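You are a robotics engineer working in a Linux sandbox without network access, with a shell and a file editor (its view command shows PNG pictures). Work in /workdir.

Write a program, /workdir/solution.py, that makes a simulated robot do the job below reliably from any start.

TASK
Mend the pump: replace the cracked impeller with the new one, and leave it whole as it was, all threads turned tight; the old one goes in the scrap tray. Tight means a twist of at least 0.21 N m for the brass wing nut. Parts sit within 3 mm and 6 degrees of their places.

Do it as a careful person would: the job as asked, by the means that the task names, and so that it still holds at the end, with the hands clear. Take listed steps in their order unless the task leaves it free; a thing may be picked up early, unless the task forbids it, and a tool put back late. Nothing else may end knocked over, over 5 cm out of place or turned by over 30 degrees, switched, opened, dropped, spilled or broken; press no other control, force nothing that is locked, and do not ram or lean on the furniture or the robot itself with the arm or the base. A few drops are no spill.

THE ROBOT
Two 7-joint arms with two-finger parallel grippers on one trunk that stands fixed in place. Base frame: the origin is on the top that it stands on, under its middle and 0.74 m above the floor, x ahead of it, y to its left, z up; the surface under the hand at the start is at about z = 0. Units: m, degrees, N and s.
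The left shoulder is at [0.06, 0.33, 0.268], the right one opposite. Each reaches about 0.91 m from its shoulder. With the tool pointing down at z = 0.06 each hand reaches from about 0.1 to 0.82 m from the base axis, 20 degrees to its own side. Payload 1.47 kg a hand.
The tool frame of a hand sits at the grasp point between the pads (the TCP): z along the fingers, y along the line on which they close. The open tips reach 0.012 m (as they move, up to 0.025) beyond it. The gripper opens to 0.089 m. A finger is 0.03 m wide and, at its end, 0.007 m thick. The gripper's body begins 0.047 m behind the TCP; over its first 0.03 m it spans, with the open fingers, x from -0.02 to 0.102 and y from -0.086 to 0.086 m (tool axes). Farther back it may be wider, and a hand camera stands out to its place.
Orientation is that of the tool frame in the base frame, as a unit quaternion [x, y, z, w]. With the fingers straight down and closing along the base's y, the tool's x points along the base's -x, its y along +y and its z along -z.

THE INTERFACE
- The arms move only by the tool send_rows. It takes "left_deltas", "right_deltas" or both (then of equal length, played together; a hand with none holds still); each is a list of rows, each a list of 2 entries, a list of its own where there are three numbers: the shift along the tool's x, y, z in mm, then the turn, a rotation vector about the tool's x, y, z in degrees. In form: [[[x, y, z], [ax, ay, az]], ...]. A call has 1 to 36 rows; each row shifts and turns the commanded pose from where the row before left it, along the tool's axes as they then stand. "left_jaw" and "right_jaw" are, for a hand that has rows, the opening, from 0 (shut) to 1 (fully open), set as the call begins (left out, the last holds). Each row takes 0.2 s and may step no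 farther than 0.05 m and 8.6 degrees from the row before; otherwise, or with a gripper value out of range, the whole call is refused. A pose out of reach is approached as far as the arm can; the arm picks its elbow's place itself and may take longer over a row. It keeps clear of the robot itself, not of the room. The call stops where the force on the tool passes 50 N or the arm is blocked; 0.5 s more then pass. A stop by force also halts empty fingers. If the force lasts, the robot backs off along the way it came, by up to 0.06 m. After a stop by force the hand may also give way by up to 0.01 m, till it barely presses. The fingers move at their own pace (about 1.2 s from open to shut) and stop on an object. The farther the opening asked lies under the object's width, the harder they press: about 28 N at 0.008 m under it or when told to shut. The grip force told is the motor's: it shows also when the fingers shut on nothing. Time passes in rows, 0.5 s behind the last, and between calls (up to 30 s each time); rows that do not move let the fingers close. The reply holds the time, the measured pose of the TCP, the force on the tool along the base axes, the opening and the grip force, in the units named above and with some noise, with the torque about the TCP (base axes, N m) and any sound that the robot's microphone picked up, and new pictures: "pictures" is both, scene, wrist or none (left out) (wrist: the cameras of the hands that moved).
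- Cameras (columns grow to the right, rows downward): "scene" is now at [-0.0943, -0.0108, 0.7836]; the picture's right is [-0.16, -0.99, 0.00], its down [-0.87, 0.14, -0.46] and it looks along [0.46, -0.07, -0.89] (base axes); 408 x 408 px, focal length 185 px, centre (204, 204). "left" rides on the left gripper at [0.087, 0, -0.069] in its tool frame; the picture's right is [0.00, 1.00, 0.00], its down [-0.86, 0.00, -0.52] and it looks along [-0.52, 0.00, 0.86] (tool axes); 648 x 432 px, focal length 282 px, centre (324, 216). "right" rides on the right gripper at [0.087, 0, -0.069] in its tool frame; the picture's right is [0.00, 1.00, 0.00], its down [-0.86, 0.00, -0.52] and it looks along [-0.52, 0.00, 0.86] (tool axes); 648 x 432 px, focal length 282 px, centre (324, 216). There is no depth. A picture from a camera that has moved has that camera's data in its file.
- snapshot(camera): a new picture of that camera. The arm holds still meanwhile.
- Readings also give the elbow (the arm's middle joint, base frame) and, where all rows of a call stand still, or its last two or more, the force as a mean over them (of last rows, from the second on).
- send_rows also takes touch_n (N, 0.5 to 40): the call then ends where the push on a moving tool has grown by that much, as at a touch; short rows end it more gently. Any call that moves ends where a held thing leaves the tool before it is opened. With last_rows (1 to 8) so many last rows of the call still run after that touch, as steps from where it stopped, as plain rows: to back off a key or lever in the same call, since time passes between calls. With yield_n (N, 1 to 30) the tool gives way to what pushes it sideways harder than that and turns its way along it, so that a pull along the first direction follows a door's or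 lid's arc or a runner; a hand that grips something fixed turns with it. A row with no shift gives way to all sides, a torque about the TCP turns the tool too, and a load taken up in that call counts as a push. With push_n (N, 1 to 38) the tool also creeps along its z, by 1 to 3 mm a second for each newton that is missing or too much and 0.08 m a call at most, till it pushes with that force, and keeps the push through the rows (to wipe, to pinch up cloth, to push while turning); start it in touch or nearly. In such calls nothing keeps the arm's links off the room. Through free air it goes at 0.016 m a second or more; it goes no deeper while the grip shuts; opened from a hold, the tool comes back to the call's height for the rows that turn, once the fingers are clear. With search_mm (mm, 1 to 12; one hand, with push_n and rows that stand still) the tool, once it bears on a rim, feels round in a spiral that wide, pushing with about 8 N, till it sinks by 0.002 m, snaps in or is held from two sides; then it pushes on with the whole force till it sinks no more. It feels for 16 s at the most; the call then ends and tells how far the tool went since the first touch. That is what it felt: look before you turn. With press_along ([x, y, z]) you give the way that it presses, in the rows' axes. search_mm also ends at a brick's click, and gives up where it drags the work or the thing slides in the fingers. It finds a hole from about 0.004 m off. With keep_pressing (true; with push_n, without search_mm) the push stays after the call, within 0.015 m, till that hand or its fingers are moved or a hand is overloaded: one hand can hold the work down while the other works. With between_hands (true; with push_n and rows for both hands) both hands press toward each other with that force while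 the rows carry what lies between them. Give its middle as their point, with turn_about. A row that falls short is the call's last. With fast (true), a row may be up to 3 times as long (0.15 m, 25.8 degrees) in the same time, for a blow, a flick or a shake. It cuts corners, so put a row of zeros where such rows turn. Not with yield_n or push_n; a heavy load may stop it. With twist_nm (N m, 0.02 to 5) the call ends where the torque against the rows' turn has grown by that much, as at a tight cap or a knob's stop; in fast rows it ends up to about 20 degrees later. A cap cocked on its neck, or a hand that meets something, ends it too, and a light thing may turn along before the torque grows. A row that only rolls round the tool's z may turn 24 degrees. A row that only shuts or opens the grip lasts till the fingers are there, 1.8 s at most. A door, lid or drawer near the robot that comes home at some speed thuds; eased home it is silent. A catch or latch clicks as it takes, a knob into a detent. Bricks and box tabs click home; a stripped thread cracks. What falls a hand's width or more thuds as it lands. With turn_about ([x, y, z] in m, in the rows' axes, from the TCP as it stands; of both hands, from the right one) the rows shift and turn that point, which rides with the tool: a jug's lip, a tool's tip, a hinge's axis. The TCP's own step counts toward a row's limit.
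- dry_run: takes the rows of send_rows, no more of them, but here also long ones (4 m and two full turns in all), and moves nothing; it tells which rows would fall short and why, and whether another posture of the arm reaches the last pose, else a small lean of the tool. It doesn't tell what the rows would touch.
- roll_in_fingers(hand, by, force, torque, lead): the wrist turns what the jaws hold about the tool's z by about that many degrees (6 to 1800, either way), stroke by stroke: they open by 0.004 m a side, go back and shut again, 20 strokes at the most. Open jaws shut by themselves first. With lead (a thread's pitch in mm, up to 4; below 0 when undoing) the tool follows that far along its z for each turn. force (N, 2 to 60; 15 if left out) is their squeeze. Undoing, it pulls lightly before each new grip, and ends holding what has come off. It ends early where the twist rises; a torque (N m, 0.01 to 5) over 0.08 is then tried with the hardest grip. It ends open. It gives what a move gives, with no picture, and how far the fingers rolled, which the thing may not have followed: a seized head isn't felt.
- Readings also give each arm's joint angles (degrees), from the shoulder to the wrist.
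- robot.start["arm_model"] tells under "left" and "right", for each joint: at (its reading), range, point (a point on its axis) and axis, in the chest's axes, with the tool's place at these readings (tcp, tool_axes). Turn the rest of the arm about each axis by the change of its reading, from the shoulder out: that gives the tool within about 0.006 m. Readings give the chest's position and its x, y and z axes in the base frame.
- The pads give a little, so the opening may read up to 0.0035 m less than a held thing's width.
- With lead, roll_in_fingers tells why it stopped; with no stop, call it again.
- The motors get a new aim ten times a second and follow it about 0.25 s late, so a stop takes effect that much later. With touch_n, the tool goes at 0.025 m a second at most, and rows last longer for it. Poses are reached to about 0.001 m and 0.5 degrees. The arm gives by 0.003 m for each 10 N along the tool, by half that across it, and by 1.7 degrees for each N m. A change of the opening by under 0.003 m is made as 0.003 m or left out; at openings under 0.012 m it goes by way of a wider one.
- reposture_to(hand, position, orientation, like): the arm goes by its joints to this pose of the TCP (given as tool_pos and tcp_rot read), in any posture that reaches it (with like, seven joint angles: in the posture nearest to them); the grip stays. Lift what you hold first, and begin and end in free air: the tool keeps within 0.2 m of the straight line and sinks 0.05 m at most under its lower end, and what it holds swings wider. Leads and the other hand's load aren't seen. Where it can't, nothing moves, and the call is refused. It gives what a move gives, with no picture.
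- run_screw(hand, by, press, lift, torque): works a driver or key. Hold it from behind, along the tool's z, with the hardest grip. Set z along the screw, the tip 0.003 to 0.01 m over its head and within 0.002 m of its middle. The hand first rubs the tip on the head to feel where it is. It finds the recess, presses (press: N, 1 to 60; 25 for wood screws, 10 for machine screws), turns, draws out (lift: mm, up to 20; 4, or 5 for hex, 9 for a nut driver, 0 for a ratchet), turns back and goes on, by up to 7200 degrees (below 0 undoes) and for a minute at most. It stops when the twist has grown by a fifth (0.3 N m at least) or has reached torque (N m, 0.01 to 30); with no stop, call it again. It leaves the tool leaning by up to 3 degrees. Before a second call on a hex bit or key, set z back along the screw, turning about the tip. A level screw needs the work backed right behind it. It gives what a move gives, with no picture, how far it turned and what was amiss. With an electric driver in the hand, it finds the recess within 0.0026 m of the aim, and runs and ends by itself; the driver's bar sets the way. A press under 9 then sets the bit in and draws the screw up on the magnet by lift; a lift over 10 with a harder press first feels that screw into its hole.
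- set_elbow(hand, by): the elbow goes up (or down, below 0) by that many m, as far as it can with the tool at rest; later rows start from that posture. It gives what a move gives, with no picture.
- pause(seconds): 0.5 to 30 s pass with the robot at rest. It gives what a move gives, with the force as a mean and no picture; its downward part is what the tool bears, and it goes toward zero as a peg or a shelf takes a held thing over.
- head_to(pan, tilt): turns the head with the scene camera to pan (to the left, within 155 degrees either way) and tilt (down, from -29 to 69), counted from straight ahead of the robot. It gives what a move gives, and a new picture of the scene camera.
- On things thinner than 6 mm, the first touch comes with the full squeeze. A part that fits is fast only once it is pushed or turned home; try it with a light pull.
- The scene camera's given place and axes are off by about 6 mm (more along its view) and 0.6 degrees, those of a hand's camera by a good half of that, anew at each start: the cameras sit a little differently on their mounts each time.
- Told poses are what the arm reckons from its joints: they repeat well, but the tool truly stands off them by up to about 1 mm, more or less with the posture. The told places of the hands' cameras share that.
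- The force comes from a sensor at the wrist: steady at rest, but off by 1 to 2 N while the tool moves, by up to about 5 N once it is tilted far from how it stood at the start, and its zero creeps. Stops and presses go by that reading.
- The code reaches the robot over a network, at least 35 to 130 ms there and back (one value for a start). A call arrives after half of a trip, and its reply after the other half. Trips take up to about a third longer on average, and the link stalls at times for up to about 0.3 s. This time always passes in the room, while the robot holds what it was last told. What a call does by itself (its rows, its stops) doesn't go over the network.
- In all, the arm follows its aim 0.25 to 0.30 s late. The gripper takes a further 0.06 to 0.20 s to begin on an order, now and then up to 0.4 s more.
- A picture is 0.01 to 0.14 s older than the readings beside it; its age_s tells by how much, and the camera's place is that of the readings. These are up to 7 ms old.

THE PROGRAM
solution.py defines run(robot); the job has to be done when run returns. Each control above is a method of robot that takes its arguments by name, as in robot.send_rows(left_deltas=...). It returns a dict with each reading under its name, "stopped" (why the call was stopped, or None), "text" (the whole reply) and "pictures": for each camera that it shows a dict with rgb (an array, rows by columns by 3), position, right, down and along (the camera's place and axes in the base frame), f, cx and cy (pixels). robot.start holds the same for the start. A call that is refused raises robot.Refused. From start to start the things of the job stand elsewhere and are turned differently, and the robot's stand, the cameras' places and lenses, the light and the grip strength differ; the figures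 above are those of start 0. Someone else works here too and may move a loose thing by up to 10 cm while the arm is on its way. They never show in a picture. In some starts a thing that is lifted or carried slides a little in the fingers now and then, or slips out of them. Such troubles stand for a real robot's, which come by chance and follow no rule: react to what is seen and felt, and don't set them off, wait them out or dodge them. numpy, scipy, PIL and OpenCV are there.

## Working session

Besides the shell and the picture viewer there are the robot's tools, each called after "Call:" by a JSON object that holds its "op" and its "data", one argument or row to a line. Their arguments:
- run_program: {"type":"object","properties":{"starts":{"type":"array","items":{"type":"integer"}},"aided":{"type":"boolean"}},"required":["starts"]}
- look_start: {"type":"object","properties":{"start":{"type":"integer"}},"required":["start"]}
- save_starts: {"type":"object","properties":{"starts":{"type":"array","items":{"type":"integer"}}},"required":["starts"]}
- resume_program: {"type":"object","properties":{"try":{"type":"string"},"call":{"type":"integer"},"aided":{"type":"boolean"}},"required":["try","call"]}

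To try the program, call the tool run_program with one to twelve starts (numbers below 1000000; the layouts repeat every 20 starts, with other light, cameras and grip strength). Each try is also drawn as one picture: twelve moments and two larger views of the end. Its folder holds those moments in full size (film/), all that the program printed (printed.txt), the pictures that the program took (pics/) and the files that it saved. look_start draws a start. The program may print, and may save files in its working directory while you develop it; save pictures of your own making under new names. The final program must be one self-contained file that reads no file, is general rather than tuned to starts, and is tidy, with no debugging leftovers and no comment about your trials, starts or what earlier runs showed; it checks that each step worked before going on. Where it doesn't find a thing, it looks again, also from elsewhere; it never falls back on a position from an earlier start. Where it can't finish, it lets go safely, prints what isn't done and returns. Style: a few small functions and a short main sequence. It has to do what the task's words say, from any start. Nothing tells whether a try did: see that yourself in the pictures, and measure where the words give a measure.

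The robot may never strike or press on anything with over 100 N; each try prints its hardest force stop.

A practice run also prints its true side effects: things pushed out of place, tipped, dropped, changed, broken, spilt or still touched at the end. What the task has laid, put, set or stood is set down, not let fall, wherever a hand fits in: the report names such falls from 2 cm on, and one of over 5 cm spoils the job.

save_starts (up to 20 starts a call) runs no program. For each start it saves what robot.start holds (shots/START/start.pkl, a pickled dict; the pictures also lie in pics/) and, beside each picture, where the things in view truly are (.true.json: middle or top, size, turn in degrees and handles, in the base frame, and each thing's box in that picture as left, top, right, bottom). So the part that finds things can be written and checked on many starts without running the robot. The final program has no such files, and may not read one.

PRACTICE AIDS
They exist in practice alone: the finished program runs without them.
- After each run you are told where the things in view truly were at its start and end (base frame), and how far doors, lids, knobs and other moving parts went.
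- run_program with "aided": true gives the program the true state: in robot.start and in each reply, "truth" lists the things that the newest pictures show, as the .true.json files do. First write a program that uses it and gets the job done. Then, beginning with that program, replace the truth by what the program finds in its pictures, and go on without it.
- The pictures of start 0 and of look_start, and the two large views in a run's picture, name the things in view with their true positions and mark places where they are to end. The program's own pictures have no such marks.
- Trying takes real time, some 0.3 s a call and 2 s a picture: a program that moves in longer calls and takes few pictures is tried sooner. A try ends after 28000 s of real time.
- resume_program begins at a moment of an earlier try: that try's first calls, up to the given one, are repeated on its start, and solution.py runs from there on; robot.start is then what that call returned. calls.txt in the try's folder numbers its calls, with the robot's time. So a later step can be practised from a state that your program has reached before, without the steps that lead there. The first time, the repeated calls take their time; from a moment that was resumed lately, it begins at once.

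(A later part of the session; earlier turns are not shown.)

```bash
cd /workdir && cat mk.sh && wc -l dev/[a-f]_*.py && cat dev/a_geom.py dev/b_see.py
```

```text
#!/bin/bash
cd /workdir; cat dev/a_geom.py dev/b_see.py dev/c_hand.py dev/d_pump.py dev/e_bench.py dev/f_job.py > dev/sol.py
if [ "$1" = final ]; then cp dev/sol.py solution.py; else cat dev/sol.py $1 dev/z_log.py > solution.py; fi
python3 -m py_compile solution.py
  172 dev/a_geom.py
  237 dev/b_see.py
  140 dev/c_hand.py
   59 dev/d_pump.py
  279 dev/e_bench.py
  194 dev/f_job.py
 1081 total
"""Replace the pump's cracked impeller. The right hand looks and works; the left one holds the pump down.

Lengths are in mm and angles in degrees. A pose is a 4 x 4 matrix; a thing's own
frame has its origin in the middle of its foot and z along its axis.
"""
from contextlib import contextmanager, suppress
from dataclasses import dataclass
from itertools import product

import cv2
import numpy as np
from numpy.linalg import inv, norm
from scipy.optimize import least_squares
from scipy.spatial import ConvexHull
from scipy.spatial.transform import Rotation


class Trouble(Exception):
    """A step did not work."""


def require(condition, complaint):
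    if not condition:
        raise Trouble(complaint)


# ---------------------------------------------------------------- poses and shapes

def pose(at=(0, 0, 0), yaw=0.0, turn=(0, 0, 0)):
    matrix = np.eye(4)
    matrix[:3, :3] = cv2.Rodrigues(np.radians([0.0, 0.0, yaw]))[0] @ cv2.Rodrigues(np.radians(turn))[0]
    matrix[:3, 3] = at
    return matrix


DOWN = pose(turn=(0, 180, 0))


def nudge(step):
    """The pose of a step given as three shifts and a rotation vector."""
    return pose(step[:3], turn=step[3:6])


def raised(place, by):
    return pose((0, 0, by)) @ place


def apply(place, points):
    return np.asarray(points) @ place[:3, :3].T + place[:3, 3]


def yaw_of(place):
    """The heading, counted within the span through which the wrist can turn."""
    return (np.degrees(np.arctan2(-place[0, 1], place[1, 1])) + 270) % 360 - 270


def tilt_of(place):
    return np.degrees(np.arccos(np.clip(place[2, 2], -1, 1)))


def turn_between(one, other):
    return np.degrees(Rotation.from_matrix(one[:3, :3].T @ other[:3, :3]).magnitude())


def apart(one, other):
    """The level distance between two poses."""
    return norm((one - other)[:2, 3])


def drum(*rings, y=0.0):
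    """The corners of a round piece with the given (radius, height) rings."""
    angles = np.radians(np.arange(0, 360, 15))
    return np.array([(r * np.cos(a), y + r * np.sin(a), z) for r, z in rings for a in angles])


def block(xs, ys, zs):
    return np.array([(x, y, z) for x in xs for y in ys for z in zs], float)


class Shape:
    """A rigid thing made of convex pieces, with sample points along its edges."""

    def __init__(self, *pieces):
        self.pieces, self.planes, samples = pieces, [], []
        for piece in pieces:
            hull = ConvexHull(piece)
            normals = hull.equations[:, :3]
            self.planes.append(np.unique(hull.equations.round(5), axis=0))
            for (face, corner), other in np.ndenumerate(hull.neighbors):
                if face < other and normals[face] @ normals[other] < 0.999:
                    a, b = piece[np.delete(hull.simplices[face], corner)]
                    count = int(np.clip(norm(b - a) / 1.5, 1, 30))
                    samples += [(a + (b - a) * (n + 0.5) / count, (b - a) / norm(b - a),
                                 normals[face], normals[other]) for n in range(count)]
        self.points, self.ways, *self.normals = np.array(samples).transpose(1, 0, 2)
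        self.middle = self.points.mean(0)

    def hides(self, points, eye):
        hidden = np.zeros(len(points), bool)
        for planes in self.planes:
            slope = (eye - points) @ planes[:, :3].T + 1e-9
            crossing = -(points @ planes[:, :3].T + planes[:, 3] + 0.02) / slope
            hidden |= np.where(slope < 0, crossing, 0).max(1) < np.where(slope > 0, crossing, 1).min(1)
        return hidden

    def edges(self, eye):
        """Points and directions of the outlines and creases that show from the eye."""
        one, other = (((eye - self.points) * n).sum(1) > 0 for n in self.normals)
        shown = (one != other) | (one & ((self.normals[0] * self.normals[1]).sum(1) < 0.8))
        shown[shown] = ~self.hides(self.points[shown], eye)
        return self.points[shown], self.ways[shown]


# ---------------------------------------------------------------- the pump and its parts

BOARD = 9.0                 # thickness of the work board
PLATE = 66.0                # the motor's plate over its foot; the pump's frame lies on this plate
STUDS = (-47.0, 47.0)       # along the pump's y
PITCH = 1.0
TIGHT = 0.38                # N m, safely over the 0.21 that is asked for
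TRAY_FLOOR = 4.0

WING = ((7, 2.5), (12, 5.5), (16, 13), (15.4, 20.6), (11, 20.6), (7, 12))
NUT = Shape(drum((8.5, 0), (8.5, 11.8)), drum((3.4, -0.05), (3.4, 11.85)),
            *[np.array([(side * r, y, z) for r, z in WING for y in (-1.8, 1.8)]) for side in (-1, 1)])
IMPELLER = Shape(drum((20, 0), (20, 3.2)), drum((7.5, 1), (7.5, 28)), drum((3.2, -0.05), (3.2, 28.05)),
                 block((-19.4, 19.4), (-1.2, 1.2), (1, 14.5)), block((-1.2, 1.2), (-19.4, 19.4), (1, 14.5)))
CAP = Shape(drum((21, 43.9), (21, 45)), block((-18.6, 18.6), (-5.9, 5.9), (44, 61.3)))
HOUSING = Shape(*CAP.pieces, drum((29, 0), (29, 41), (26, 44)), block((-3, 3), (-40, 40), (0, 43.9)),
                drum((10, -50), (10, 50))[:, [2, 0, 1]] + (0, 0, 20),
                *[drum((9, 0), (9, 44), y=y) for y in STUDS],
                *[drum((3.8, -0.05), (3.8, 44.05), y=y) for y in STUDS])
FOOT = Shape(block((-50, 50), (-75, 75), (-PLATE, 20 - PLATE)))
MOTOR = Shape(*FOOT.pieces, drum((34, -7.8), (34, 0)), block((-10.5, 10.5), (-56, 56), (-7.7, -0.1)),
              *[drum((3, -1), (3, 56), y=y) for y in STUDS])
PUMP = Shape(*MOTOR.pieces, *HOUSING.pieces)


@dataclass(eq=False)
class Part:
    name: str
    shape: Shape
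    colour: str
    seat: np.ndarray            # its pose in the pump's frame
    entry: float                # this far over the seat it meets the end of its stud or shaft
    period: int                 # it is as good as it was after this turn
    grip_period: int            # it can be gripped the same way after this turn
    grip_height: float          # of the TCP over its foot
    rests: tuple                # the (tilt, roll) at which it can lie when it has tipped over
    rods: tuple                 # where it is then gripped: poses with z along something round
    lean: float = 34            # how far the hand can then lean with its camera clear of the board
    loose: bool = False         # whether it is known to be off the pump
    place: np.ndarray = None    # where it was last


def wing_nut(y):
    return Part("wing nut", NUT, "brass", pose((0, y, 44)), entry=13, period=180, grip_period=180, grip_height=28.5,
                rests=((90, 66), (90, 90), (90, 114), (127, 90), (57, 0)), rods=(pose((0, 0, 15)),))


def impeller(name, colour, loose):
    return Part(name, IMPELLER, colour, pose((0, 0, 3)), entry=23, period=90, grip_period=15, grip_height=41.5,
                rests=((117, 20), (117, 45), (117, 70), (180, 0)), rods=(pose((0, 0, 1.6)),), loose=loose)


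def housing():
    ears = tuple(pose((0, y, 22)) for y in STUDS)
    spouts = tuple(pose((x, 0, 20), turn=(0, 90, 0)) for x in (-46, 46))
    perched = product((20, 42), range(0, 180, 30))
    return Part("housing", HOUSING, "white blue", pose(), entry=57, period=360, grip_period=180, grip_height=72.5,
                rests=((92, 45), (92, -45), (129, 31), (129, -31), (135, 0), (161, 90), (180, 0), *perched),
                rods=ears + spouts, lean=50)

# ---------------------------------------------------------------- seeing

COLOURS = {  # hue, its tolerance, least and most saturation, least value
    "green": (116, 38, 0.09, 0.75, 0.08), "blue": (213, 22, 0.36, 1, 0.1), "red": (358, 14, 0.35, 1, 0.12),
    "brass": (46, 12, 0.66, 1, 0.1), "brown": (30, 12, 0.35, 0.9, 0.08), "white": (0, 180, 0, 0.23, 0.3)}
GOOD_FIT = 0.4                          # the least share of a shape's edges that have to agree with a picture
LOOSE_FIT = 0.48                        # the same for a loose part, which may be anywhere
SURE_FIT = 0.65                         # from here on no other reading is tried
LEVEL = (5, 5, 0.01, 0.01, 0.01, 10)    # how a thing that rests on a level top can be off: shifts and turns
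ASKEW = (5, 5, 0.3, 3, 3, 10)           # the same for one that has fallen
TIERS = (BOARD + 20, BOARD + PLATE, BOARD + PLATE + 44)     # the tops of the pump's foot, plate and housing
LEVELS = (0, BOARD, BOARD + TRAY_FLOOR, *TIERS)             # where a part can come to rest
CELL = 4                                # of a grid on the board's level, in the pump's frame
GRID = np.moveaxis(np.mgrid[-240:176:CELL, -400:400:CELL, -PLATE:1 - PLATE][..., 0], 0, -1)


def finger_shape(width):
    return Shape(*[block((-17, 17), (side * (width / 2 - 0.7), side * (width / 2 + thick)), (-55, end))
                   for side in (-1, 1) for thick, end in ((9, 26), (16, 6), (40, -15))])


def balanced(rgb):
    """The picture, smoothed and rid of its colour cast by the green of the board."""
    smooth = cv2.GaussianBlur(rgb / 255, (0, 0), 0.8)
    red, green, blue = cv2.split(smooth)
    board = smooth[(green > 0.98 * red) & (green > 1.08 * blue) & (green > 0.15)]
    cast = np.median(board, axis=0) / (0.85, 1, 0.8) if len(board) > 3000 else np.ones(3)
    return smooth * np.clip(cast[1] / cast, 0.8, 1.25).astype(np.float32)


def grain(tone):
    """For each pixel the direction across the edge there, as a vector of twice its angle."""
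    dx, dy = cv2.Sobel(tone, -1, 1, 0), cv2.Sobel(tone, -1, 0, 1)
    doubled = np.dstack([(dx * dx - dy * dy).sum(2), 2 * (dx * dy).sum(2)])
    return cv2.GaussianBlur(doubled / (norm(doubled, axis=2, keepdims=True) + 20), (0, 0), 0.8)


class View:
    """A picture with its camera's pose and the things known to stand in the way."""

    def __init__(self, picture, mount=np.eye(4), screens=()):
        self.rgb = picture["rgb"].astype(np.float32)
        self.tone = cv2.GaussianBlur(np.sqrt(self.rgb + 8), (0, 0), 0.7)
        self.colours, self.grain = balanced(self.rgb), grain(self.tone)
        self.focal, self.centre = picture["f"], np.array([picture["cx"], picture["cy"]]) - 0.5
        told = pose(np.array(picture["position"]) * 1000)
        told[:3, :3] = np.c_[picture["right"], picture["down"], picture["along"]]
        self.camera, self.screens = told @ mount, list(screens)

    def pixels(self, place, points):
        local = apply(inv(self.camera) @ place, points)
        return self.focal * local[..., :2] / np.maximum(local[..., 2:], 1) + self.centre

    def on_level(self, pixels, height):
        """Where the rays through the pixels meet a level plane."""
        flat = (np.atleast_2d(pixels) - self.centre) / self.focal
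        rays = np.c_[flat, np.ones(len(flat))] @ self.camera[:3, :3].T
        return self.camera[:3, 3] + rays * (height - self.camera[2, 3]) / np.minimum(rays[:, 2:], -0.01)

    def mask(self, colours):
        """The pixels that have any of the named colours."""
        h, s, v = cv2.split(cv2.cvtColor(self.colours, cv2.COLOR_RGB2HSV))
        greenish, mask = self.colours @ (-1, 2, -1) > 0.065 * self.colours.sum(2), np.zeros(h.shape, np.uint8)
        for colour in colours.split():
            hue, tolerance, least, most, dim = COLOURS[colour]
            like = (abs((h - hue + 180) % 360 - 180) <= tolerance) & (s >= least) & (s <= most) & (v > dim)
            mask |= like & ~greenish if colour == "white" else like
        return mask

    def from_above(self, colour, place):
        """How much of the colour shows at each point of the grid, laid at that pose."""
        return cv2.remap(cv2.blur(self.mask(colour).astype(np.float32), (5, 5)),
                         self.pixels(place, GRID).astype(np.float32), None, cv2.INTER_LINEAR)

    def blobs(self, colour, height, least, most):
        """(middle, outline) of each patch of the colour whose length at that height lies in the range."""
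        mask = cv2.morphologyEx(self.mask(colour), cv2.MORPH_CLOSE, np.ones((5, 5), np.uint8))
        found = []
        for contour in sorted(cv2.findContours(mask, cv2.RETR_EXTERNAL, cv2.CHAIN_APPROX_SIMPLE)[0],
                              key=cv2.contourArea, reverse=True):
            outline = cv2.convexHull(contour)[:, 0]
            middle, sides, _ = cv2.minAreaRect(self.on_level(outline, height)[:, :2].astype(np.float32))
            if least <= max(sides) <= most and min(sides) > 0.25 * max(sides):
                found.append((np.array(middle), outline))
        return found

    def shows(self, place, points, border=1):
        shown = (abs(self.pixels(place, points) - self.centre) < self.centre - border).all(1)
        for screen, at in self.screens:
            shown &= ~screen.hides(apply(inv(at) @ place, points), (inv(at) @ self.camera)[:3, 3])
        return shown

    def trust(self, part, place):
        """1 if most of a part at that pose shows, and some of it in its colour; else less."""
        points = 0.8 * part.shape.points + 0.2 * part.shape.middle
        columns, rows = self.pixels(place, points[self.shows(place, points)]).round().astype(int).T
        return min(1, 1.5 * len(rows) / len(points), 10 * self.mask(part.colour)[rows, columns].sum() / len(points))

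    def outline(self, shape, place, border):
        """The shape's edge points that show apart, their pixels, and the directions across the edges there."""
        points, ways = shape.edges((inv(place) @ self.camera)[:3, 3])
        spots, shown = self.pixels(place, points), np.flatnonzero(self.shows(place, points, border))
        shown = shown[np.sort(np.unique(spots[shown] // 2 @ (1, 4096), return_index=True)[1])]
        points, ways, spots = points[shown], ways[shown], spots[shown]
        across = (self.pixels(place, points + 0.1 * ways) - spots)[:, ::-1] * (-1, 1)
        return points, spots, across / (norm(across, axis=1, keepdims=True) + 1e-9)

    def match(self, shape, place, reach):
        """For each edge point that shows: the nearest strong edge of the picture, its normal and strength."""
        points, spots, across = self.outline(shape, place, reach)
        if len(points) < 20:
            return shape.points[:1], np.zeros((1, 2)), np.zeros((1, 2)), np.zeros(1)
        steps = np.arange(-reach - 0.5, reach + 0.6, 0.25)
        probes = (spots[:, None] + steps[:, None] * across[:, None]).astype(np.float32)
        lines = cv2.remap(self.tone, probes, None, cv2.INTER_CUBIC)
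        slope = norm(lines[:, 4:] - lines[:, :-4], axis=2)
        peaks, steps = slope[:, 1:-1] * (slope[:, 1:-1] >= np.maximum(slope[:, :-2], slope[:, 2:])), steps[3:-3]
        best = (np.sqrt(peaks) * np.exp(-(steps / reach) ** 2)).argmax(1)
        strength = np.clip(peaks[np.arange(len(best)), best] / 0.7 - 0.3, 0, 1)
        return points, spots + steps[best, None] * across, across, strength


def fit_edges(views, shape, placing, spread, reaches):
    """Find the numbers q that lay the shape, at placing(view, q), onto the pictures' edges.

    Gives q, whose likely size is spread, and the share of the edges that then agree."""
    q, stiffness = np.zeros(len(spread)), np.array(spread, float) ** -2
    for reach in reaches:
        matches = [view.match(shape, placing(view, q), reach) for view in views]

        def misses(trial):
            return np.concatenate([((view.pixels(placing(view, trial), points) - spots) * across).sum(1)
                                   for view, (points, spots, across, _) in zip(views, matches)])

        strength, miss, step = np.concatenate([m[3] for m in matches]), misses(q), 0 * q
        slopes = np.array([(misses(q + 0.01 * unit) - miss) / 0.01 for unit in np.eye(len(q))])
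        for _ in range(6):
            weighted = slopes * strength / (1 + (4 * (miss + step @ slopes) / reach) ** 2)
            step = -np.linalg.solve(weighted @ slopes.T + np.diag(stiffness), weighted @ miss + stiffness * q)
        q = q + step
    return q, np.mean(strength * np.exp(-misses(q) ** 2))


def best(fits):
    return max(fits, key=lambda fit: fit[1])


def leading(fits, count, least=-np.inf):
    """The poses of the best few of the (pose, score) pairs."""
    return [place for place, score in sorted(fits, key=lambda fit: -fit[1])[:count] if score > least]


def locate(view, shape, guesses, spread=LEVEL, axes=np.eye(4)):
    """The best-fitting pose near any of the guesses, and its score. spread counts along the given axes."""
    def refined(guess, reaches):
        frame = axes.copy()
        frame[:3, 3] = apply(guess, shape.middle)
        local = inv(frame) @ guess
        q, score = fit_edges([view], shape, lambda _, q: frame @ nudge(q) @ local, spread, reaches)
        return frame @ nudge(q) @ local, score

    return best(refined(place, (3, 2, 2)) for place in leading((refined(guess, (6, 4, 3)) for guess in guesses), 4))


def bounds(pixels):
    return np.array([pixels.min(0), pixels.max(0)])


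def slid(view, shape, place, pixel):
    """The pose slid sideways till the shape's middle shows at the pixel."""
    middle = apply(place, shape.middle)
    return pose(view.on_level(pixel, middle[2])[0] - middle) @ place


def onto_edges(view, shape, place, reach=24):
    """Slide a pose by up to so many pixels to where the picture's edges run most like the shape's; with a score."""
    _, spots, across = view.outline(shape, place, reach + 1)
    shifts = np.mgrid[-reach:reach + 1:2, -reach:reach + 1:2].reshape(2, -1).T
    columns, rows = (spots[::2, None] + shifts).round().astype(int).T
    x, y = across[::2].T
    scores = (view.grain[rows, columns] * np.c_[x * x - y * y, 2 * x * y]).sum((1, 2)) / np.sqrt(len(x) + 1)
    return slid(view, shape, place, view.pixels(place, shape.middle) + shifts[scores.argmax()]), scores.max()


def search(view, part, guesses, spread):
    """The best-fitting pose of a loose part, from rough guesses, and its score."""
    place, score = locate(view, part.shape, leading((onto_edges(view, part.shape, at) for at in guesses), 24), spread)
    return place, score * view.trust(part, place)


def spins(place, period):
    """The pose turned in steps to either side, by a quarter turn at most."""
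    return [place @ pose(yaw=yaw) for yaw in range(-90, 90, 15) if -period <= 2 * yaw < period]


def standing(view, part, guess):
    return search(view, part, spins(guess, part.period), LEVEL)


def fallen(view, part, guess):
    """Try every way in which the part can have come to rest where the guess stands."""
    turns = [pose(yaw=yaw, turn=(0, tilt, 0)) @ pose(yaw=roll)
             for (tilt, roll), yaw in product(part.rests, range(0, 360, 15))] + spins(pose(), part.period)
    places = [raised(turn, guess[2, 3] - apply(turn, part.shape.points)[:, 2].min()) for turn in turns]
    pixel = view.pixels(guess, part.shape.middle)
    return search(view, part, [slid(view, part.shape, place, pixel) for place in places], ASKEW)


def levels_near(height):
    return sorted(LEVELS, key=lambda level: abs(level - height))


def upright(part, place):
    """How the part would stand where it lies at that pose."""
    points = apply(place, part.shape.points)
    return pose((*points.mean(0)[:2], levels_near(points[:, 2].min())[0]), yaw_of(place))


def readings(view, part, guess):
    """Fits of a loose part that shows at about the guess, the plainest first."""
    spot = upright(part, guess)
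    pixel = view.pixels(guess, part.shape.middle)
    spots = [slid(view, part.shape, raised(spot, level - spot[2, 3]), pixel) for level in levels_near(spot[2, 3])]
    yield from (standing(view, part, spot) for spot in spots)
    yield search(view, part, [guess @ pose(turn=turn) for turn in product((-4, 4), repeat=3)], ASKEW)
    yield from (fallen(view, part, spot) for spot in spots)


def recognise(view, part, guess):
    """The pose of a loose part and its score. The plainer reading wins a near tie."""
    fit = guess, -1
    for rival in readings(view, part, guess):
        fit = rival if rival[1] > fit[1] + 0.07 else fit
        if fit[1] > SURE_FIT:
            break
    return fit
```

```bash
cd /workdir && cat dev/c_hand.py dev/d_pump.py
```

```text
# ---------------------------------------------------------------- moving

STILL = [[0, 0, 0], [0, 0, 0]]
WIDE = 89.0                 # the jaws' full opening
TIPS = 25.0                 # the nearly shut fingertips reach this far beyond the TCP
CLEAR = 152.0               # whatever is higher than this passes over the pump
ROOMY = pose((370, 0, 0))   # here the hand is well clear of both shoulders


def rows_between(start, goal, step):
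    """Rows that shift and lean the tool from one pose to the other, and roll it at the end that has more room."""
    roll = yaw_of(start) - yaw_of(goal)
    roll *= abs(roll) > 4
    early = roll * (apart(goal, ROOMY) > apart(start, ROOMY) + 100)
    change = inv(start @ pose(yaw=early)) @ goal @ pose(yaw=early - roll)
    shift, turn = change[:3, 3], Rotation.from_matrix(change[:3, :3]).as_rotvec(degrees=True)
    count = int(max(min(norm(shift) / step, 20), norm(shift) / 48, norm(turn) / 8)) + 1
    rows = [[(shift / count @ pose(turn=turn * n / count)[:3, :3]).tolist(), (turn / count).tolist()]
            for n in range(count)]
    return screw_rows(early, pitch=0) + rows + screw_rows(roll - early, pitch=0)


def screw_rows(angle, pitch=PITCH):
    count = int(np.ceil(abs(angle) / 22.6))
    return [[[0, 0, pitch * angle / 360 / count], [0, 0, angle / count]] for _ in range(count)]


def forward(by):
    return [[[0, 0, by], [0, 0, 0]]]


class Hand:
    """One arm, with its latest readings and what it holds."""

    def __init__(self, robot, side):
        self.robot, self.side = robot, side
        self.mount, self.zero, self.strain = np.eye(4), np.zeros(6), np.zeros(3)
        self.held, self.grasp = None, None
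        self.read(robot.start)

    def read(self, reply):
        self.tool = pose(np.array(reply[f"{self.side}_tool_pos"]) * 1000)
        self.tool[:3, :3] = Rotation.from_quat(reply[f"{self.side}_tcp_rot"]).as_matrix()
        self.load = np.r_[reply[f"{self.side}_wrist_force"], reply[f"{self.side}_moment"]] - self.zero
        self.width = reply[f"{self.side}_width"] * 1000
        return reply["stopped"]

    def tare(self):
        self.zero, self.load, self.strain = self.zero + self.load, np.zeros(6), np.zeros(3)

    def send(self, rows, opening=None, **options):
        if opening is not None:
            options[f"{self.side}_jaw"], self.held = min(opening / WIDE, 1.0), None
        stopped, part = self.read(self.robot.send_rows(**{f"{self.side}_deltas": rows}, **options)), self.held
        if part and (self.width < 2 or "left the tool" in str(stopped)):
            self.held, part.place = None, pose((*self.tool[:2, 3], BOARD), yaw_of(self.tool @ self.grasp))
            raise Trouble(f"the {part.name} slipped out of the fingers")
        return stopped

    def jaws(self, opening):
        self.send([STILL], opening)

    def is_at(self, goal):
        return norm((self.tool - goal)[:3, 3]) < 15 and turn_between(self.tool, goal) < 10

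    def move(self, goal, opening=None):
        stopped = self.send(rows_between(self.tool, goal, 30) + [STILL], opening)
        require(not stopped and self.is_at(goal), stopped or "a place is out of reach")

    def feel(self, goal, force):
        """Go slowly toward the goal. True if something stops the tool on the way."""
        return bool(self.send(rows_between(self.tool, goal, min(force, 5)) + [STILL], touch_n=force))

    def travel(self, goal, opening=None):
        """Go up, over everything on the board, and warily down to the goal."""
        load = apply(self.grasp, self.held.shape.points) if self.held else np.zeros((1, 3))
        hanging = max(TIPS, -(load @ self.tool[2, :3]).min(), -(load @ goal[2, :3]).min())
        far = apart(self.tool, goal) > 12 or turn_between(self.tool, goal) > 25
        height = CLEAR + hanging if far else self.tool[2, 3]
        if self.tool[2, 3] < height - 3:
            self.move(raised(self.tool, height - self.tool[2, 3]))
        over = max(height - goal[2, 3], 0)
        self.move(raised(goal, over), opening)
        require(over < 3 or not self.feel(goal, 8), "something is in the hand's way")
        require(self.is_at(goal), "a place is out of reach")

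    def reaches(self, goal):
        if not -255 < yaw_of(goal) < 15 or tilt_of(goal @ DOWN) > 55:
            return False
        over = raised(goal, max(CLEAR + TIPS - goal[2, 3], 0))
        rows = rows_between(self.tool, over, 48) + rows_between(over, goal, 48)
        return "every row is in reach" in self.robot.dry_run(**{f"{self.side}_deltas": rows})["text"]

    def reposture(self, goal, joints):
        """Go to the goal with the arm's joints near the given angles."""
        self.move(raised(self.tool, goal[2, 3] - self.tool[2, 3]))
        self.read(self.robot.reposture_to(hand=self.side, position=(goal[:3, 3] / 1000).tolist(), like=joints,
                                          orientation=Rotation.from_matrix(goal[:3, :3]).as_quat().tolist()))

    def shift(self, by):
        """Shift the aim along the base's axes and rest long enough for a steady force."""
        aim = self.tool[:3, 3] + self.strain + by
        stopped = self.send([[(np.array(by) @ self.tool[:3, :3]).tolist(), [0, 0, 0]], STILL, STILL])
        self.strain = np.zeros(3) if stopped else aim - self.tool[:3, 3]
        return stopped

    def settle(self, goal):
        """Work off what the arm is left off its goal, and count forces from there."""
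        for _ in range(4):
            if norm((goal - self.tool)[:3, 3] * (1, 1, 0.4)) > 0.55:
                self.shift(0.6 * (goal - self.tool)[:3, 3])
        self.tare()

    def press(self, height, limit):
        """Push or pull the TCP to a height. False if the force reaches the limit first.

        The hand gives way sideways, but little in a push, which would cock the part."""
        way, start = np.sign(height - self.tool[2, 3]), self.tool
        for _ in range(60):
            left, spare = way * (height - self.tool[2, 3]), limit + way * self.load[2]
            aside = np.clip(0.12 * self.load[:2] + 0.4 * (way < 0) * (start - self.tool)[:2, 3], -0.8, 0.8)
            if left < 0.3 or spare < 0 or self.shift((*aside, way * np.clip(min(left, 0.3 * spare), 0.7, 2.5))):
                break
        return way * (height - self.tool[2, 3]) < 0.3

    def ease(self):
        """Take back what the arm has given under a push or pull."""
        if norm(self.load[:3]) > 4:
            self.shift(np.clip(-self.strain, -28, 28))

    def release(self):
        self.ease()
        self.jaws(self.width + 14)
        self.feel(self.tool @ pose((0, 0, -35)), 10)

    def look(self):
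        picture = self.robot.snapshot(camera=self.side)["pictures"][self.side]
        return View(picture, self.mount, [(finger_shape(self.width), self.tool)])


# ---------------------------------------------------------------- finding the pump

def spot_cap(view):
    """Where the pump's blue cap shows in front of the green board, or None."""
    for _, board in view.blobs("green", BOARD, 250, 900)[:1]:
        for middle, outline in view.blobs("blue", BOARD + PLATE + 52, 15, 75):
            if norm(middle) < 700 and cv2.pointPolygonTest(board, outline.mean(0).tolist(), True) > -2:
                return middle
    return None


def find_pump(hand):
    """Look at the pump from several sides: this gives its pose and how the camera sits on the hand."""
    for y in (0, 150, -150):
        hand.travel(pose((280, y, 330)) @ DOWN, WIDE)
        spot = spot_cap(hand.look())
        if spot is not None:
            break
    require(spot is not None, "the pump is not to be seen")
    views, outlines = [], []
    for aside, height, yaw in ((0, 270, 0), (-60, 190, 0), (60, 190, 0), (0, 190, -90), (-50, 190, -180),
                               (50, 250, -135)):
        hand.travel(pose((spot[0], spot[1] + aside, height), yaw) @ DOWN, WIDE)
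        views.append(hand.look())
        blobs = views[-1].blobs("blue", BOARD + PLATE + 52, 30, 75)
        outlines += [(views[-1], outline) for middle, outline in blobs if norm(middle - spot) < 70][:1]
    require(len(outlines) > 1, "the pump's cap is not to be seen")
    return calibrate(views, outlines, pose((*spot, BOARD + PLATE)))


def calibrate(views, outlines, guess):
    """Fit the camera's mount (six numbers) and the pump's pose (three) to the cap's outlines, then to all edges."""
    spread = np.array([4, 4, 4, 0.5, 0.5, 0.5, 20, 20, 10])

    def pump_at(q):
        return guess @ pose((q[6], q[7], 0), q[8])

    def placing(view, q):
        return view.camera @ inv(view.camera @ nudge(q)) @ pump_at(q)

    def from_outlines(yaw):
        start = np.r_[np.zeros(8), yaw]

        def misses(q):
            edges = [bounds(view.pixels(placing(view, q), CAP.points)) - bounds(seen) for view, seen in outlines]
            return np.r_[np.ravel(edges), 2 * (q - start) / np.r_[spread[:8], 0.1]]

        return least_squares(misses, start, loss="soft_l1")

    def from_edges(start):
        q, score = fit_edges(views, PUMP, lambda view, q: placing(view, start + q), spread, (8, 6, 4, 3, 2, 2))
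        return start + q, score

    rough = sorted((from_outlines(yaw) for yaw in range(-90, 90, 10)), key=lambda fit: fit.cost)
    q, score = best(from_edges(fit.x) for fit in rough[:4])
    require(score > GOOD_FIT, "the pump does not look as it should")
    return pump_at(q), nudge(q)
```

```bash
cd /workdir && cat dev/e_bench.py
```

```text
# ---------------------------------------------------------------- finding and handling parts

SHOULDER = np.array([60.0, -330.0])     # the right one
TIPPED = 50                             # a part that tilts more has to be stood up first
BEHIND = np.array([(176 + 0.3 * z, y, z - BOARD - PLATE)      # the leaning leaflet, in the pump's frame
                   for y in range(-320, 321, 20) for z in range(0, 280, 20)])
OVERVIEWS = ((-80, 0), (60, 0), (-220, 0), (-40, -180))       # where along the board, and with which heading
HAND_BOXES = (((70, 0, -100), (33, 15, 52)), ((0, 0, -135), (40, 54, 75)),      # middles and half sizes
              ((0, 0, -55), (18, 72, 30)), ((0, 0, 0), (16, 32, 25)))


def grips(part, place, rough=False):
    """The tool's poses for gripping a standing part. Rough ones only serve to get it out of a corner."""
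    tips = raised(place, part.grip_height - TIPS)
    yaws = range(0, 360, 15 if rough and part.shape is NUT else part.grip_period)
    return [tips @ pose(yaw=yaw) @ pose((aside, 0, abs(lean) / 4), turn=(0, lean, 0)) @ raised(DOWN, TIPS)
            for lean, yaw, aside in product((0, 12, 24, -12, -24), yaws, (0, -7, 7) if rough else (0,))]


class Bench:
    """The board with the pump on it, as the working hand finds it."""

    def __init__(self, robot):
        self.hand, self.helper = Hand(robot, "right"), Hand(robot, "left")
        self.pump, self.heading = None, 0

    def room(self, tool):
        """How far the hand stays from the pump, from what stands behind the board and from the robot."""
        points = apply(inv(tool) @ self.pump, np.vstack([PUMP.points[::8], BEHIND]))
        gaps = [norm(np.maximum(abs(points - middle) - half, 0), axis=1).min() for middle, half in HAND_BOXES]
        wrist, camera = apply(tool, [(0, 0, -247), (87, 0, -69)])[:, :2]
        other = SHOULDER * (1, -1)
        return min(*gaps, (norm(wrist - SHOULDER) - 160) / 4, norm(wrist - other) - 180, norm(camera - other) - 150)

    def overview(self, aside=-80, yaw=0):
        self.hand.travel(pose(self.pump[:3, 3] + (-60, aside, 200), yaw) @ DOWN, None if self.hand.held else WIDE)
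        return self.hand.look()

    def overviews(self):
        return (self.overview(*where) for where in OVERVIEWS)

    def free_places(self, *parts, room=12):
        """A bare spot of the board for each part, with room for the hand and off the way of the helping hand."""
        bare, places = self.overview().from_above("green", self.pump).round().astype(np.uint8), []
        reach = norm(apply(self.pump, GRID)[..., :2] - SHOULDER, axis=2)
        for part in parts:
            footprint = np.zeros((31, 31), np.uint8)
            footprint[tuple((15 + part.shape.points[:, :2] / CELL).round().astype(int).T)] = 1
            margin = cv2.erode(cv2.distanceTransform(bare, cv2.DIST_L2, 5) * CELL, footprint)
            in_the_way = (abs(GRID[..., 0]) < 50) & (GRID[..., 1] > 0) & (part.shape is HOUSING)
            usable = (margin >= 8) & (reach > 240) & (reach < 660) & ~in_the_way
            merit = np.minimum(margin, 28) - 0.05 * norm(GRID[..., :2], axis=2)
            tools = [pose((0, 0, part.grip_height), yaw) @ DOWN for yaw in (0, -15)]
            spot = next((spot for spot in GRID[usable][np.argsort(-merit[usable])]
                         if all(self.room(self.pump @ pose(spot) @ tool) > room for tool in tools)), None)
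            require(spot is not None, f"there is no room for the {part.name}")
            bare[norm(GRID - spot, axis=2) < abs(part.shape.points[:, :2]).max()] = 0
            places.append(self.pump @ pose(spot))
        return places

    def find_tray(self):
        for view in self.overviews():
            for middle, _ in view.blobs("red", BOARD + 18, 85, 130):
                return pose((*middle, BOARD + TRAY_FLOOR))
        raise Trouble("the scrap tray is not to be seen")

    def see_pump(self, view, guesses, spread=(1, 1, 0.01, 0.01, 0.01, 0.05)):
        """Bring the pose of the pump, whole or opened, up to date. False if it does not show."""
        place, score = best(locate(view, shape, guesses, spread) for shape in (PUMP, MOTOR))
        if score > GOOD_FIT:
            self.pump = place
        return score > GOOD_FIT

    def follow_pump(self):
        """Find the pump anew by its wooden foot."""
        for view in self.overviews():
            guesses = [slid(view, FOOT, place, bounds(outline).mean(0)) for place in spins(self.pump, 180)
                       for middle, outline in view.blobs("brown", BOARD + 20, 120, 200)
                       if norm(middle - self.pump[:2, 3]) < 150]
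            if self.see_pump(view, [self.pump] + guesses, LEVEL):
                return
        raise Trouble("the pump is not to be seen")

    def on_pump(self, part):
        """Look whether the part sits on its stud or shaft, at any height, and note its pose."""
        for yaw in () if part.loose else (0, -170):
            self.hand.travel(raised(self.seat(part), part.grip_height + part.entry + 22) @ pose(yaw=yaw) @ DOWN, 60)
            view = self.hand.look()
            require(self.see_pump(view, [self.pump]), "the pump is not where it was")
            guesses = [place for height in np.arange(0, part.entry, 4)
                       for place in spins(raised(self.seat(part), height), part.period)]
            place, score = locate(view, part.shape, guesses, (0.1, 0.1, 3, 0.01, 0.01, 10))
            if score * view.trust(part, place) > 0.3:
                part.place = place
                return True
        return False

    def seat(self, part):
        return self.pump @ part.seat

    def seated(self, part):
        return self.on_pump(part) and (part.place - self.seat(part))[2, 3] < 1.8

    def handiest(self, tools, mind_room=True, lean=0):
        """The pose in reach that has room, is near the wanted heading and lean, and keeps the camera high."""
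        def merit(tool):
            room = min(self.room(tool), 12) if mind_room else 12
            awkward = abs(yaw_of(tool) - mind_room * self.heading) / 50 + abs(tilt_of(tool @ DOWN) - lean) / 3
            return room - 20 * (room < 1) - awkward + 8 * min(tool[2, 0], 0)

        tool = next(filter(self.hand.reaches, sorted(tools, key=merit, reverse=True)[:60]), None)
        require(tool is not None, "a place is out of reach")
        return tool

    def cramped(self, part, place):
        return not any(self.room(tool) > 2 and self.hand.reaches(tool) for tool in grips(part, place))

    def patches(self, view, part):
        """Upright poses for the part wherever a patch of its colour and size shows round the pump."""
        middle, size = part.shape.middle, part.shape.points[:, :2].std() / CELL
        cover = view.from_above(part.colour, self.pump @ pose(middle))
        patch = cv2.GaussianBlur(cover, (0, 0), size) - cv2.GaussianBlur(cover, (0, 0), 2 * size)
        peaks = (patch > 0.05) & (patch == cv2.dilate(patch, np.ones((9, 9)))) & (GRID[..., 0] < 150)
        off_board = cv2.GaussianBlur(view.from_above("green red", self.pump), (0, 0), 3 * size) < 0.3
        spots = (GRID - off_board[..., None] * (0, 0, BOARD))[peaks][np.argsort((patch * (off_board - 2))[peaks])]
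        hidden = PUMP.hides(spots + middle, (inv(self.pump) @ view.camera)[:3, 3])
        return [self.pump @ pose(spot) for spot in spots[~hidden][:8]]

    def sweep(self, view, part):
        """Fits of the part wherever it makes no patch of its own: on the pump, or brown on the wooden table."""
        for level in TIERS + (0,) * (part.colour == "brown"):
            frame = raised(self.pump, level - BOARD)
            cover = cv2.dilate(view.from_above(part.colour, frame @ pose(part.shape.middle)), np.ones((9, 9)))
            region = (abs(GRID[..., :2]) < (55, 80)).all(2) if level else GRID[..., 0] < 150
            for spot in GRID[6::9, 1::9][(region & (cover > 0.5))[6::9, 1::9]]:
                yield fallen(view, part, frame @ pose(spot))

    def guesses(self, part):
        """Where to look for a loose part: where it was left, then wherever something like it shows."""
        if part.place is not None and part.place[2, 3] < PLATE:
            yield part.place
        for view in self.overviews():
            for fit in (standing, fallen):
                yield from leading((fit(view, part, spot) for spot in self.patches(view, part)), 2, GOOD_FIT)
        for view in self.overviews():
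            yield from leading(self.sweep(view, part), 2, LOOSE_FIT)

    def look_at(self, part, guess):
        """Take a picture from over a part, as low as is safe."""
        spot = upright(part, guess)
        tool = self.handiest(grips(part, spot, rough=self.cramped(part, spot)))
        tool = raised(tool, max(110, apply(guess, part.shape.points)[:, 2].max() + 40) - tool[2, 3])
        tool = tool if self.room(tool) > 3 else raised(tool, 60)
        require(self.room(tool) > 0, "there is no room to look")
        self.hand.travel(tool, 60)
        return self.hand.look()

    def find(self, part):
        """Find a loose part, upright or fallen, and measure its pose from close by."""
        for guess in self.guesses(part):
            with suppress(Trouble):
                place, score = recognise(self.look_at(part, guess), part, guess)
                on_stud = norm(abs(apply(inv(self.pump), place[:3, 3])) - (0, STUDS[1], 44)) < 8
                if score > LOOSE_FIT and not on_stud:
                    part.place, part.loose = place, True
                    return
        raise Trouble(f"the {part.name} is not to be seen")

    def grip(self, part, tools=None, lean=0):
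        hand, tool = self.hand, self.handiest(tools or grips(part, part.place), part.place[2, 3] < PLATE or lean > 0, lean)
        points = apply(inv(tool) @ part.place, part.shape.points)
        width = np.ptp(points[(abs(points) < (15, 25, TIPS)).all(1), 1])
        hand.travel(tool @ pose((0, 0, -25)), width + 14)
        require(not hand.feel(tool, 8), "something is in the hand's way")
        hand.settle(tool)
        hand.jaws(0)
        require(0.45 * width < hand.width < width + 4, f"the fingers missed the {part.name}")
        hand.held, hand.grasp = part, inv(hand.tool) @ part.place

    def grip_tipped(self, part):
        """Grip a tipped part by its highest rod, with the hand leaning toward its top."""
        rod = max((part.place @ rod for rod in part.rods), key=lambda rod: rod[2, 3])
        rod[2, 3] = max(rod[2, 3], apply(part.place, part.shape.points)[:, 2].min() + 8.5)
        x, y = part.place[:2, 2] + 0.003 * (rod - part.place)[:2, 3]
        tools = []
        for lean, flip in product((0, part.lean / 2, part.lean), (0, 180)):
            slant = pose(rod[:3, 3], np.degrees(np.arctan2(y, x)), (0, lean, 0))
            roll = np.degrees(np.arctan2(*(inv(slant) @ rod)[1::-1, 2]))
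            tools.append(slant @ pose((0 if part.shape is HOUSING else -11, 0, TIPS - 6), roll + flip) @ DOWN)
        self.grip(part, tools, part.lean)

    def stand_up(self, part):
        """Turn a tipped part as far upright as the hand can lean, set it on its toe and let it settle."""
        hand, points = self.hand, apply(part.place, part.shape.points)
        spots = self.free_places(part) + [pose((*points.mean(0)[:2], points[:, 2].min()))]
        self.grip_tipped(part)
        tilt = max(tilt_of(part.place) - tilt_of(hand.tool @ DOWN) - part.lean, 22)
        axis = np.cross(part.place[2, :3], (0, 0, 1))
        tipped = pose(turn=tilt * axis / norm(axis))
        toe = part.shape.points[apply(tipped, part.shape.points)[:, 2].argmin()]
        tool = pose((*toe[:2], 0)) @ tipped @ pose(-toe) @ inv(hand.grasp)
        tool = self.handiest([spot @ pose(yaw=yaw) @ tool for spot in spots for yaw in range(0, 360, 45)])
        hand.travel(raised(tool, 25))
        require(hand.feel(raised(tool, -35), 3), f"nothing bears the {part.name}")
        part.place = upright(part, hand.tool @ hand.grasp)
        hand.release()

    def pick_up(self, part):
        """Grip a loose part; if it is tipped or hard to get at, stand it on a bare spot first."""
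        for attempt in range(5):
            self.find(part)
            if tilt_of(part.place) > TIPPED:
                self.stand_up(part)
            elif self.cramped(part, part.place) or self.heading and not attempt:
                (spot,) = self.free_places(part)
                self.grip(part, grips(part, part.place, rough=True))
                require(not self.hand.feel(raised(self.hand.tool, 50), 10), f"the {part.name} is caught")
                self.set_down(spot)
            else:
                return self.grip(part)
        raise Trouble(f"the {part.name} can't be gripped as it lies")

    def see_grasp(self, view):
        """Measure how the part sits in the fingers now. False if it has slid in them."""
        hand, shape = self.hand, self.hand.held.shape
        expected = spins(hand.tool @ hand.grasp, 45)
        place, _ = locate(view, shape, [raised(guess, -by) for guess in expected for by in (0, 3, 6, 9)],
                          (0.03, 0.3, 3, 0.01, 0.01, 10), hand.tool)
        steady = abs((place - expected[0])[2, 3]) < 2
        if steady:
            place, score = locate(view, shape, expected, (2, 0.3, 0.01, 0.01, 0.2, 10), hand.tool)
            steady = score > GOOD_FIT and apart(place, expected[0]) < 2.5
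        hand.grasp = inv(hand.tool) @ place
        view.screens.append((shape, place))
        return steady

    def tool_for(self, place):
        """The handiest of the tool's poses that stand the held part on a place."""
        tools = [place @ pose(yaw=yaw) @ inv(self.hand.grasp) for yaw in range(0, 360, self.hand.held.period)]
        return min(tools, key=lambda tool: abs(yaw_of(tool) + 35) + 20 * tilt_of(tool @ DOWN))

    def set_down(self, place, leeway=7):
        hand, part = self.hand, self.hand.held
        hand.travel(raised(self.tool_for(place), 35))
        self.see_grasp(hand.look())
        require(hand.feel(raised(self.tool_for(place), -14), 3), f"nothing bears the {part.name}")
        require((hand.tool @ hand.grasp - place)[2, 3] < leeway, f"something lies under the {part.name}")
        hand.release()
        part.place, part.loose = place, True

    def slip_on(self, part, force):
        """Fetch a loose part and slip it over the end of its stud or shaft."""
        hand = self.hand
        self.pick_up(part)
        part.loose = False
        for aside in ((0, 0), (1, 0), (-1, 0), (0, 1), (0, -1), (2, 0), (-2, 0)):
            hand.travel(raised(self.tool_for(self.seat(part)), part.entry + 10))
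            view = hand.look()
            require(self.see_grasp(view), f"the {part.name} has shifted in the fingers")
            require(self.see_pump(view, [self.pump]), "the pump is not where it was")
            home = self.tool_for(self.seat(part)) @ pose((*aside, 0))
            if not hand.feel(raised(home, part.entry + 2), 4):
                hand.settle(raised(home, part.entry + 2))
                if hand.press(home[2, 3] + part.entry - 4, force):
                    return
                hand.ease()
        raise Trouble(f"the {part.name} does not go on")

    def free_hand(self):
        """End with the working hand empty and clear: what it holds is set down, or left where it sticks."""
        hand, part = self.hand, self.hand.held
        hand.ease()
        if part and part.place[2, 3] < PLATE and apart(hand.tool @ hand.grasp, part.place) < 10:
            hand.feel(part.place @ inv(hand.grasp), 3)
        elif part and not hand.feel(raised(hand.tool, part.entry + 10), 6):
            return self.set_down(part.place if tilt_of(part.place) > TIPPED else self.free_places(part)[0], leeway=35)
        hand.release()
```

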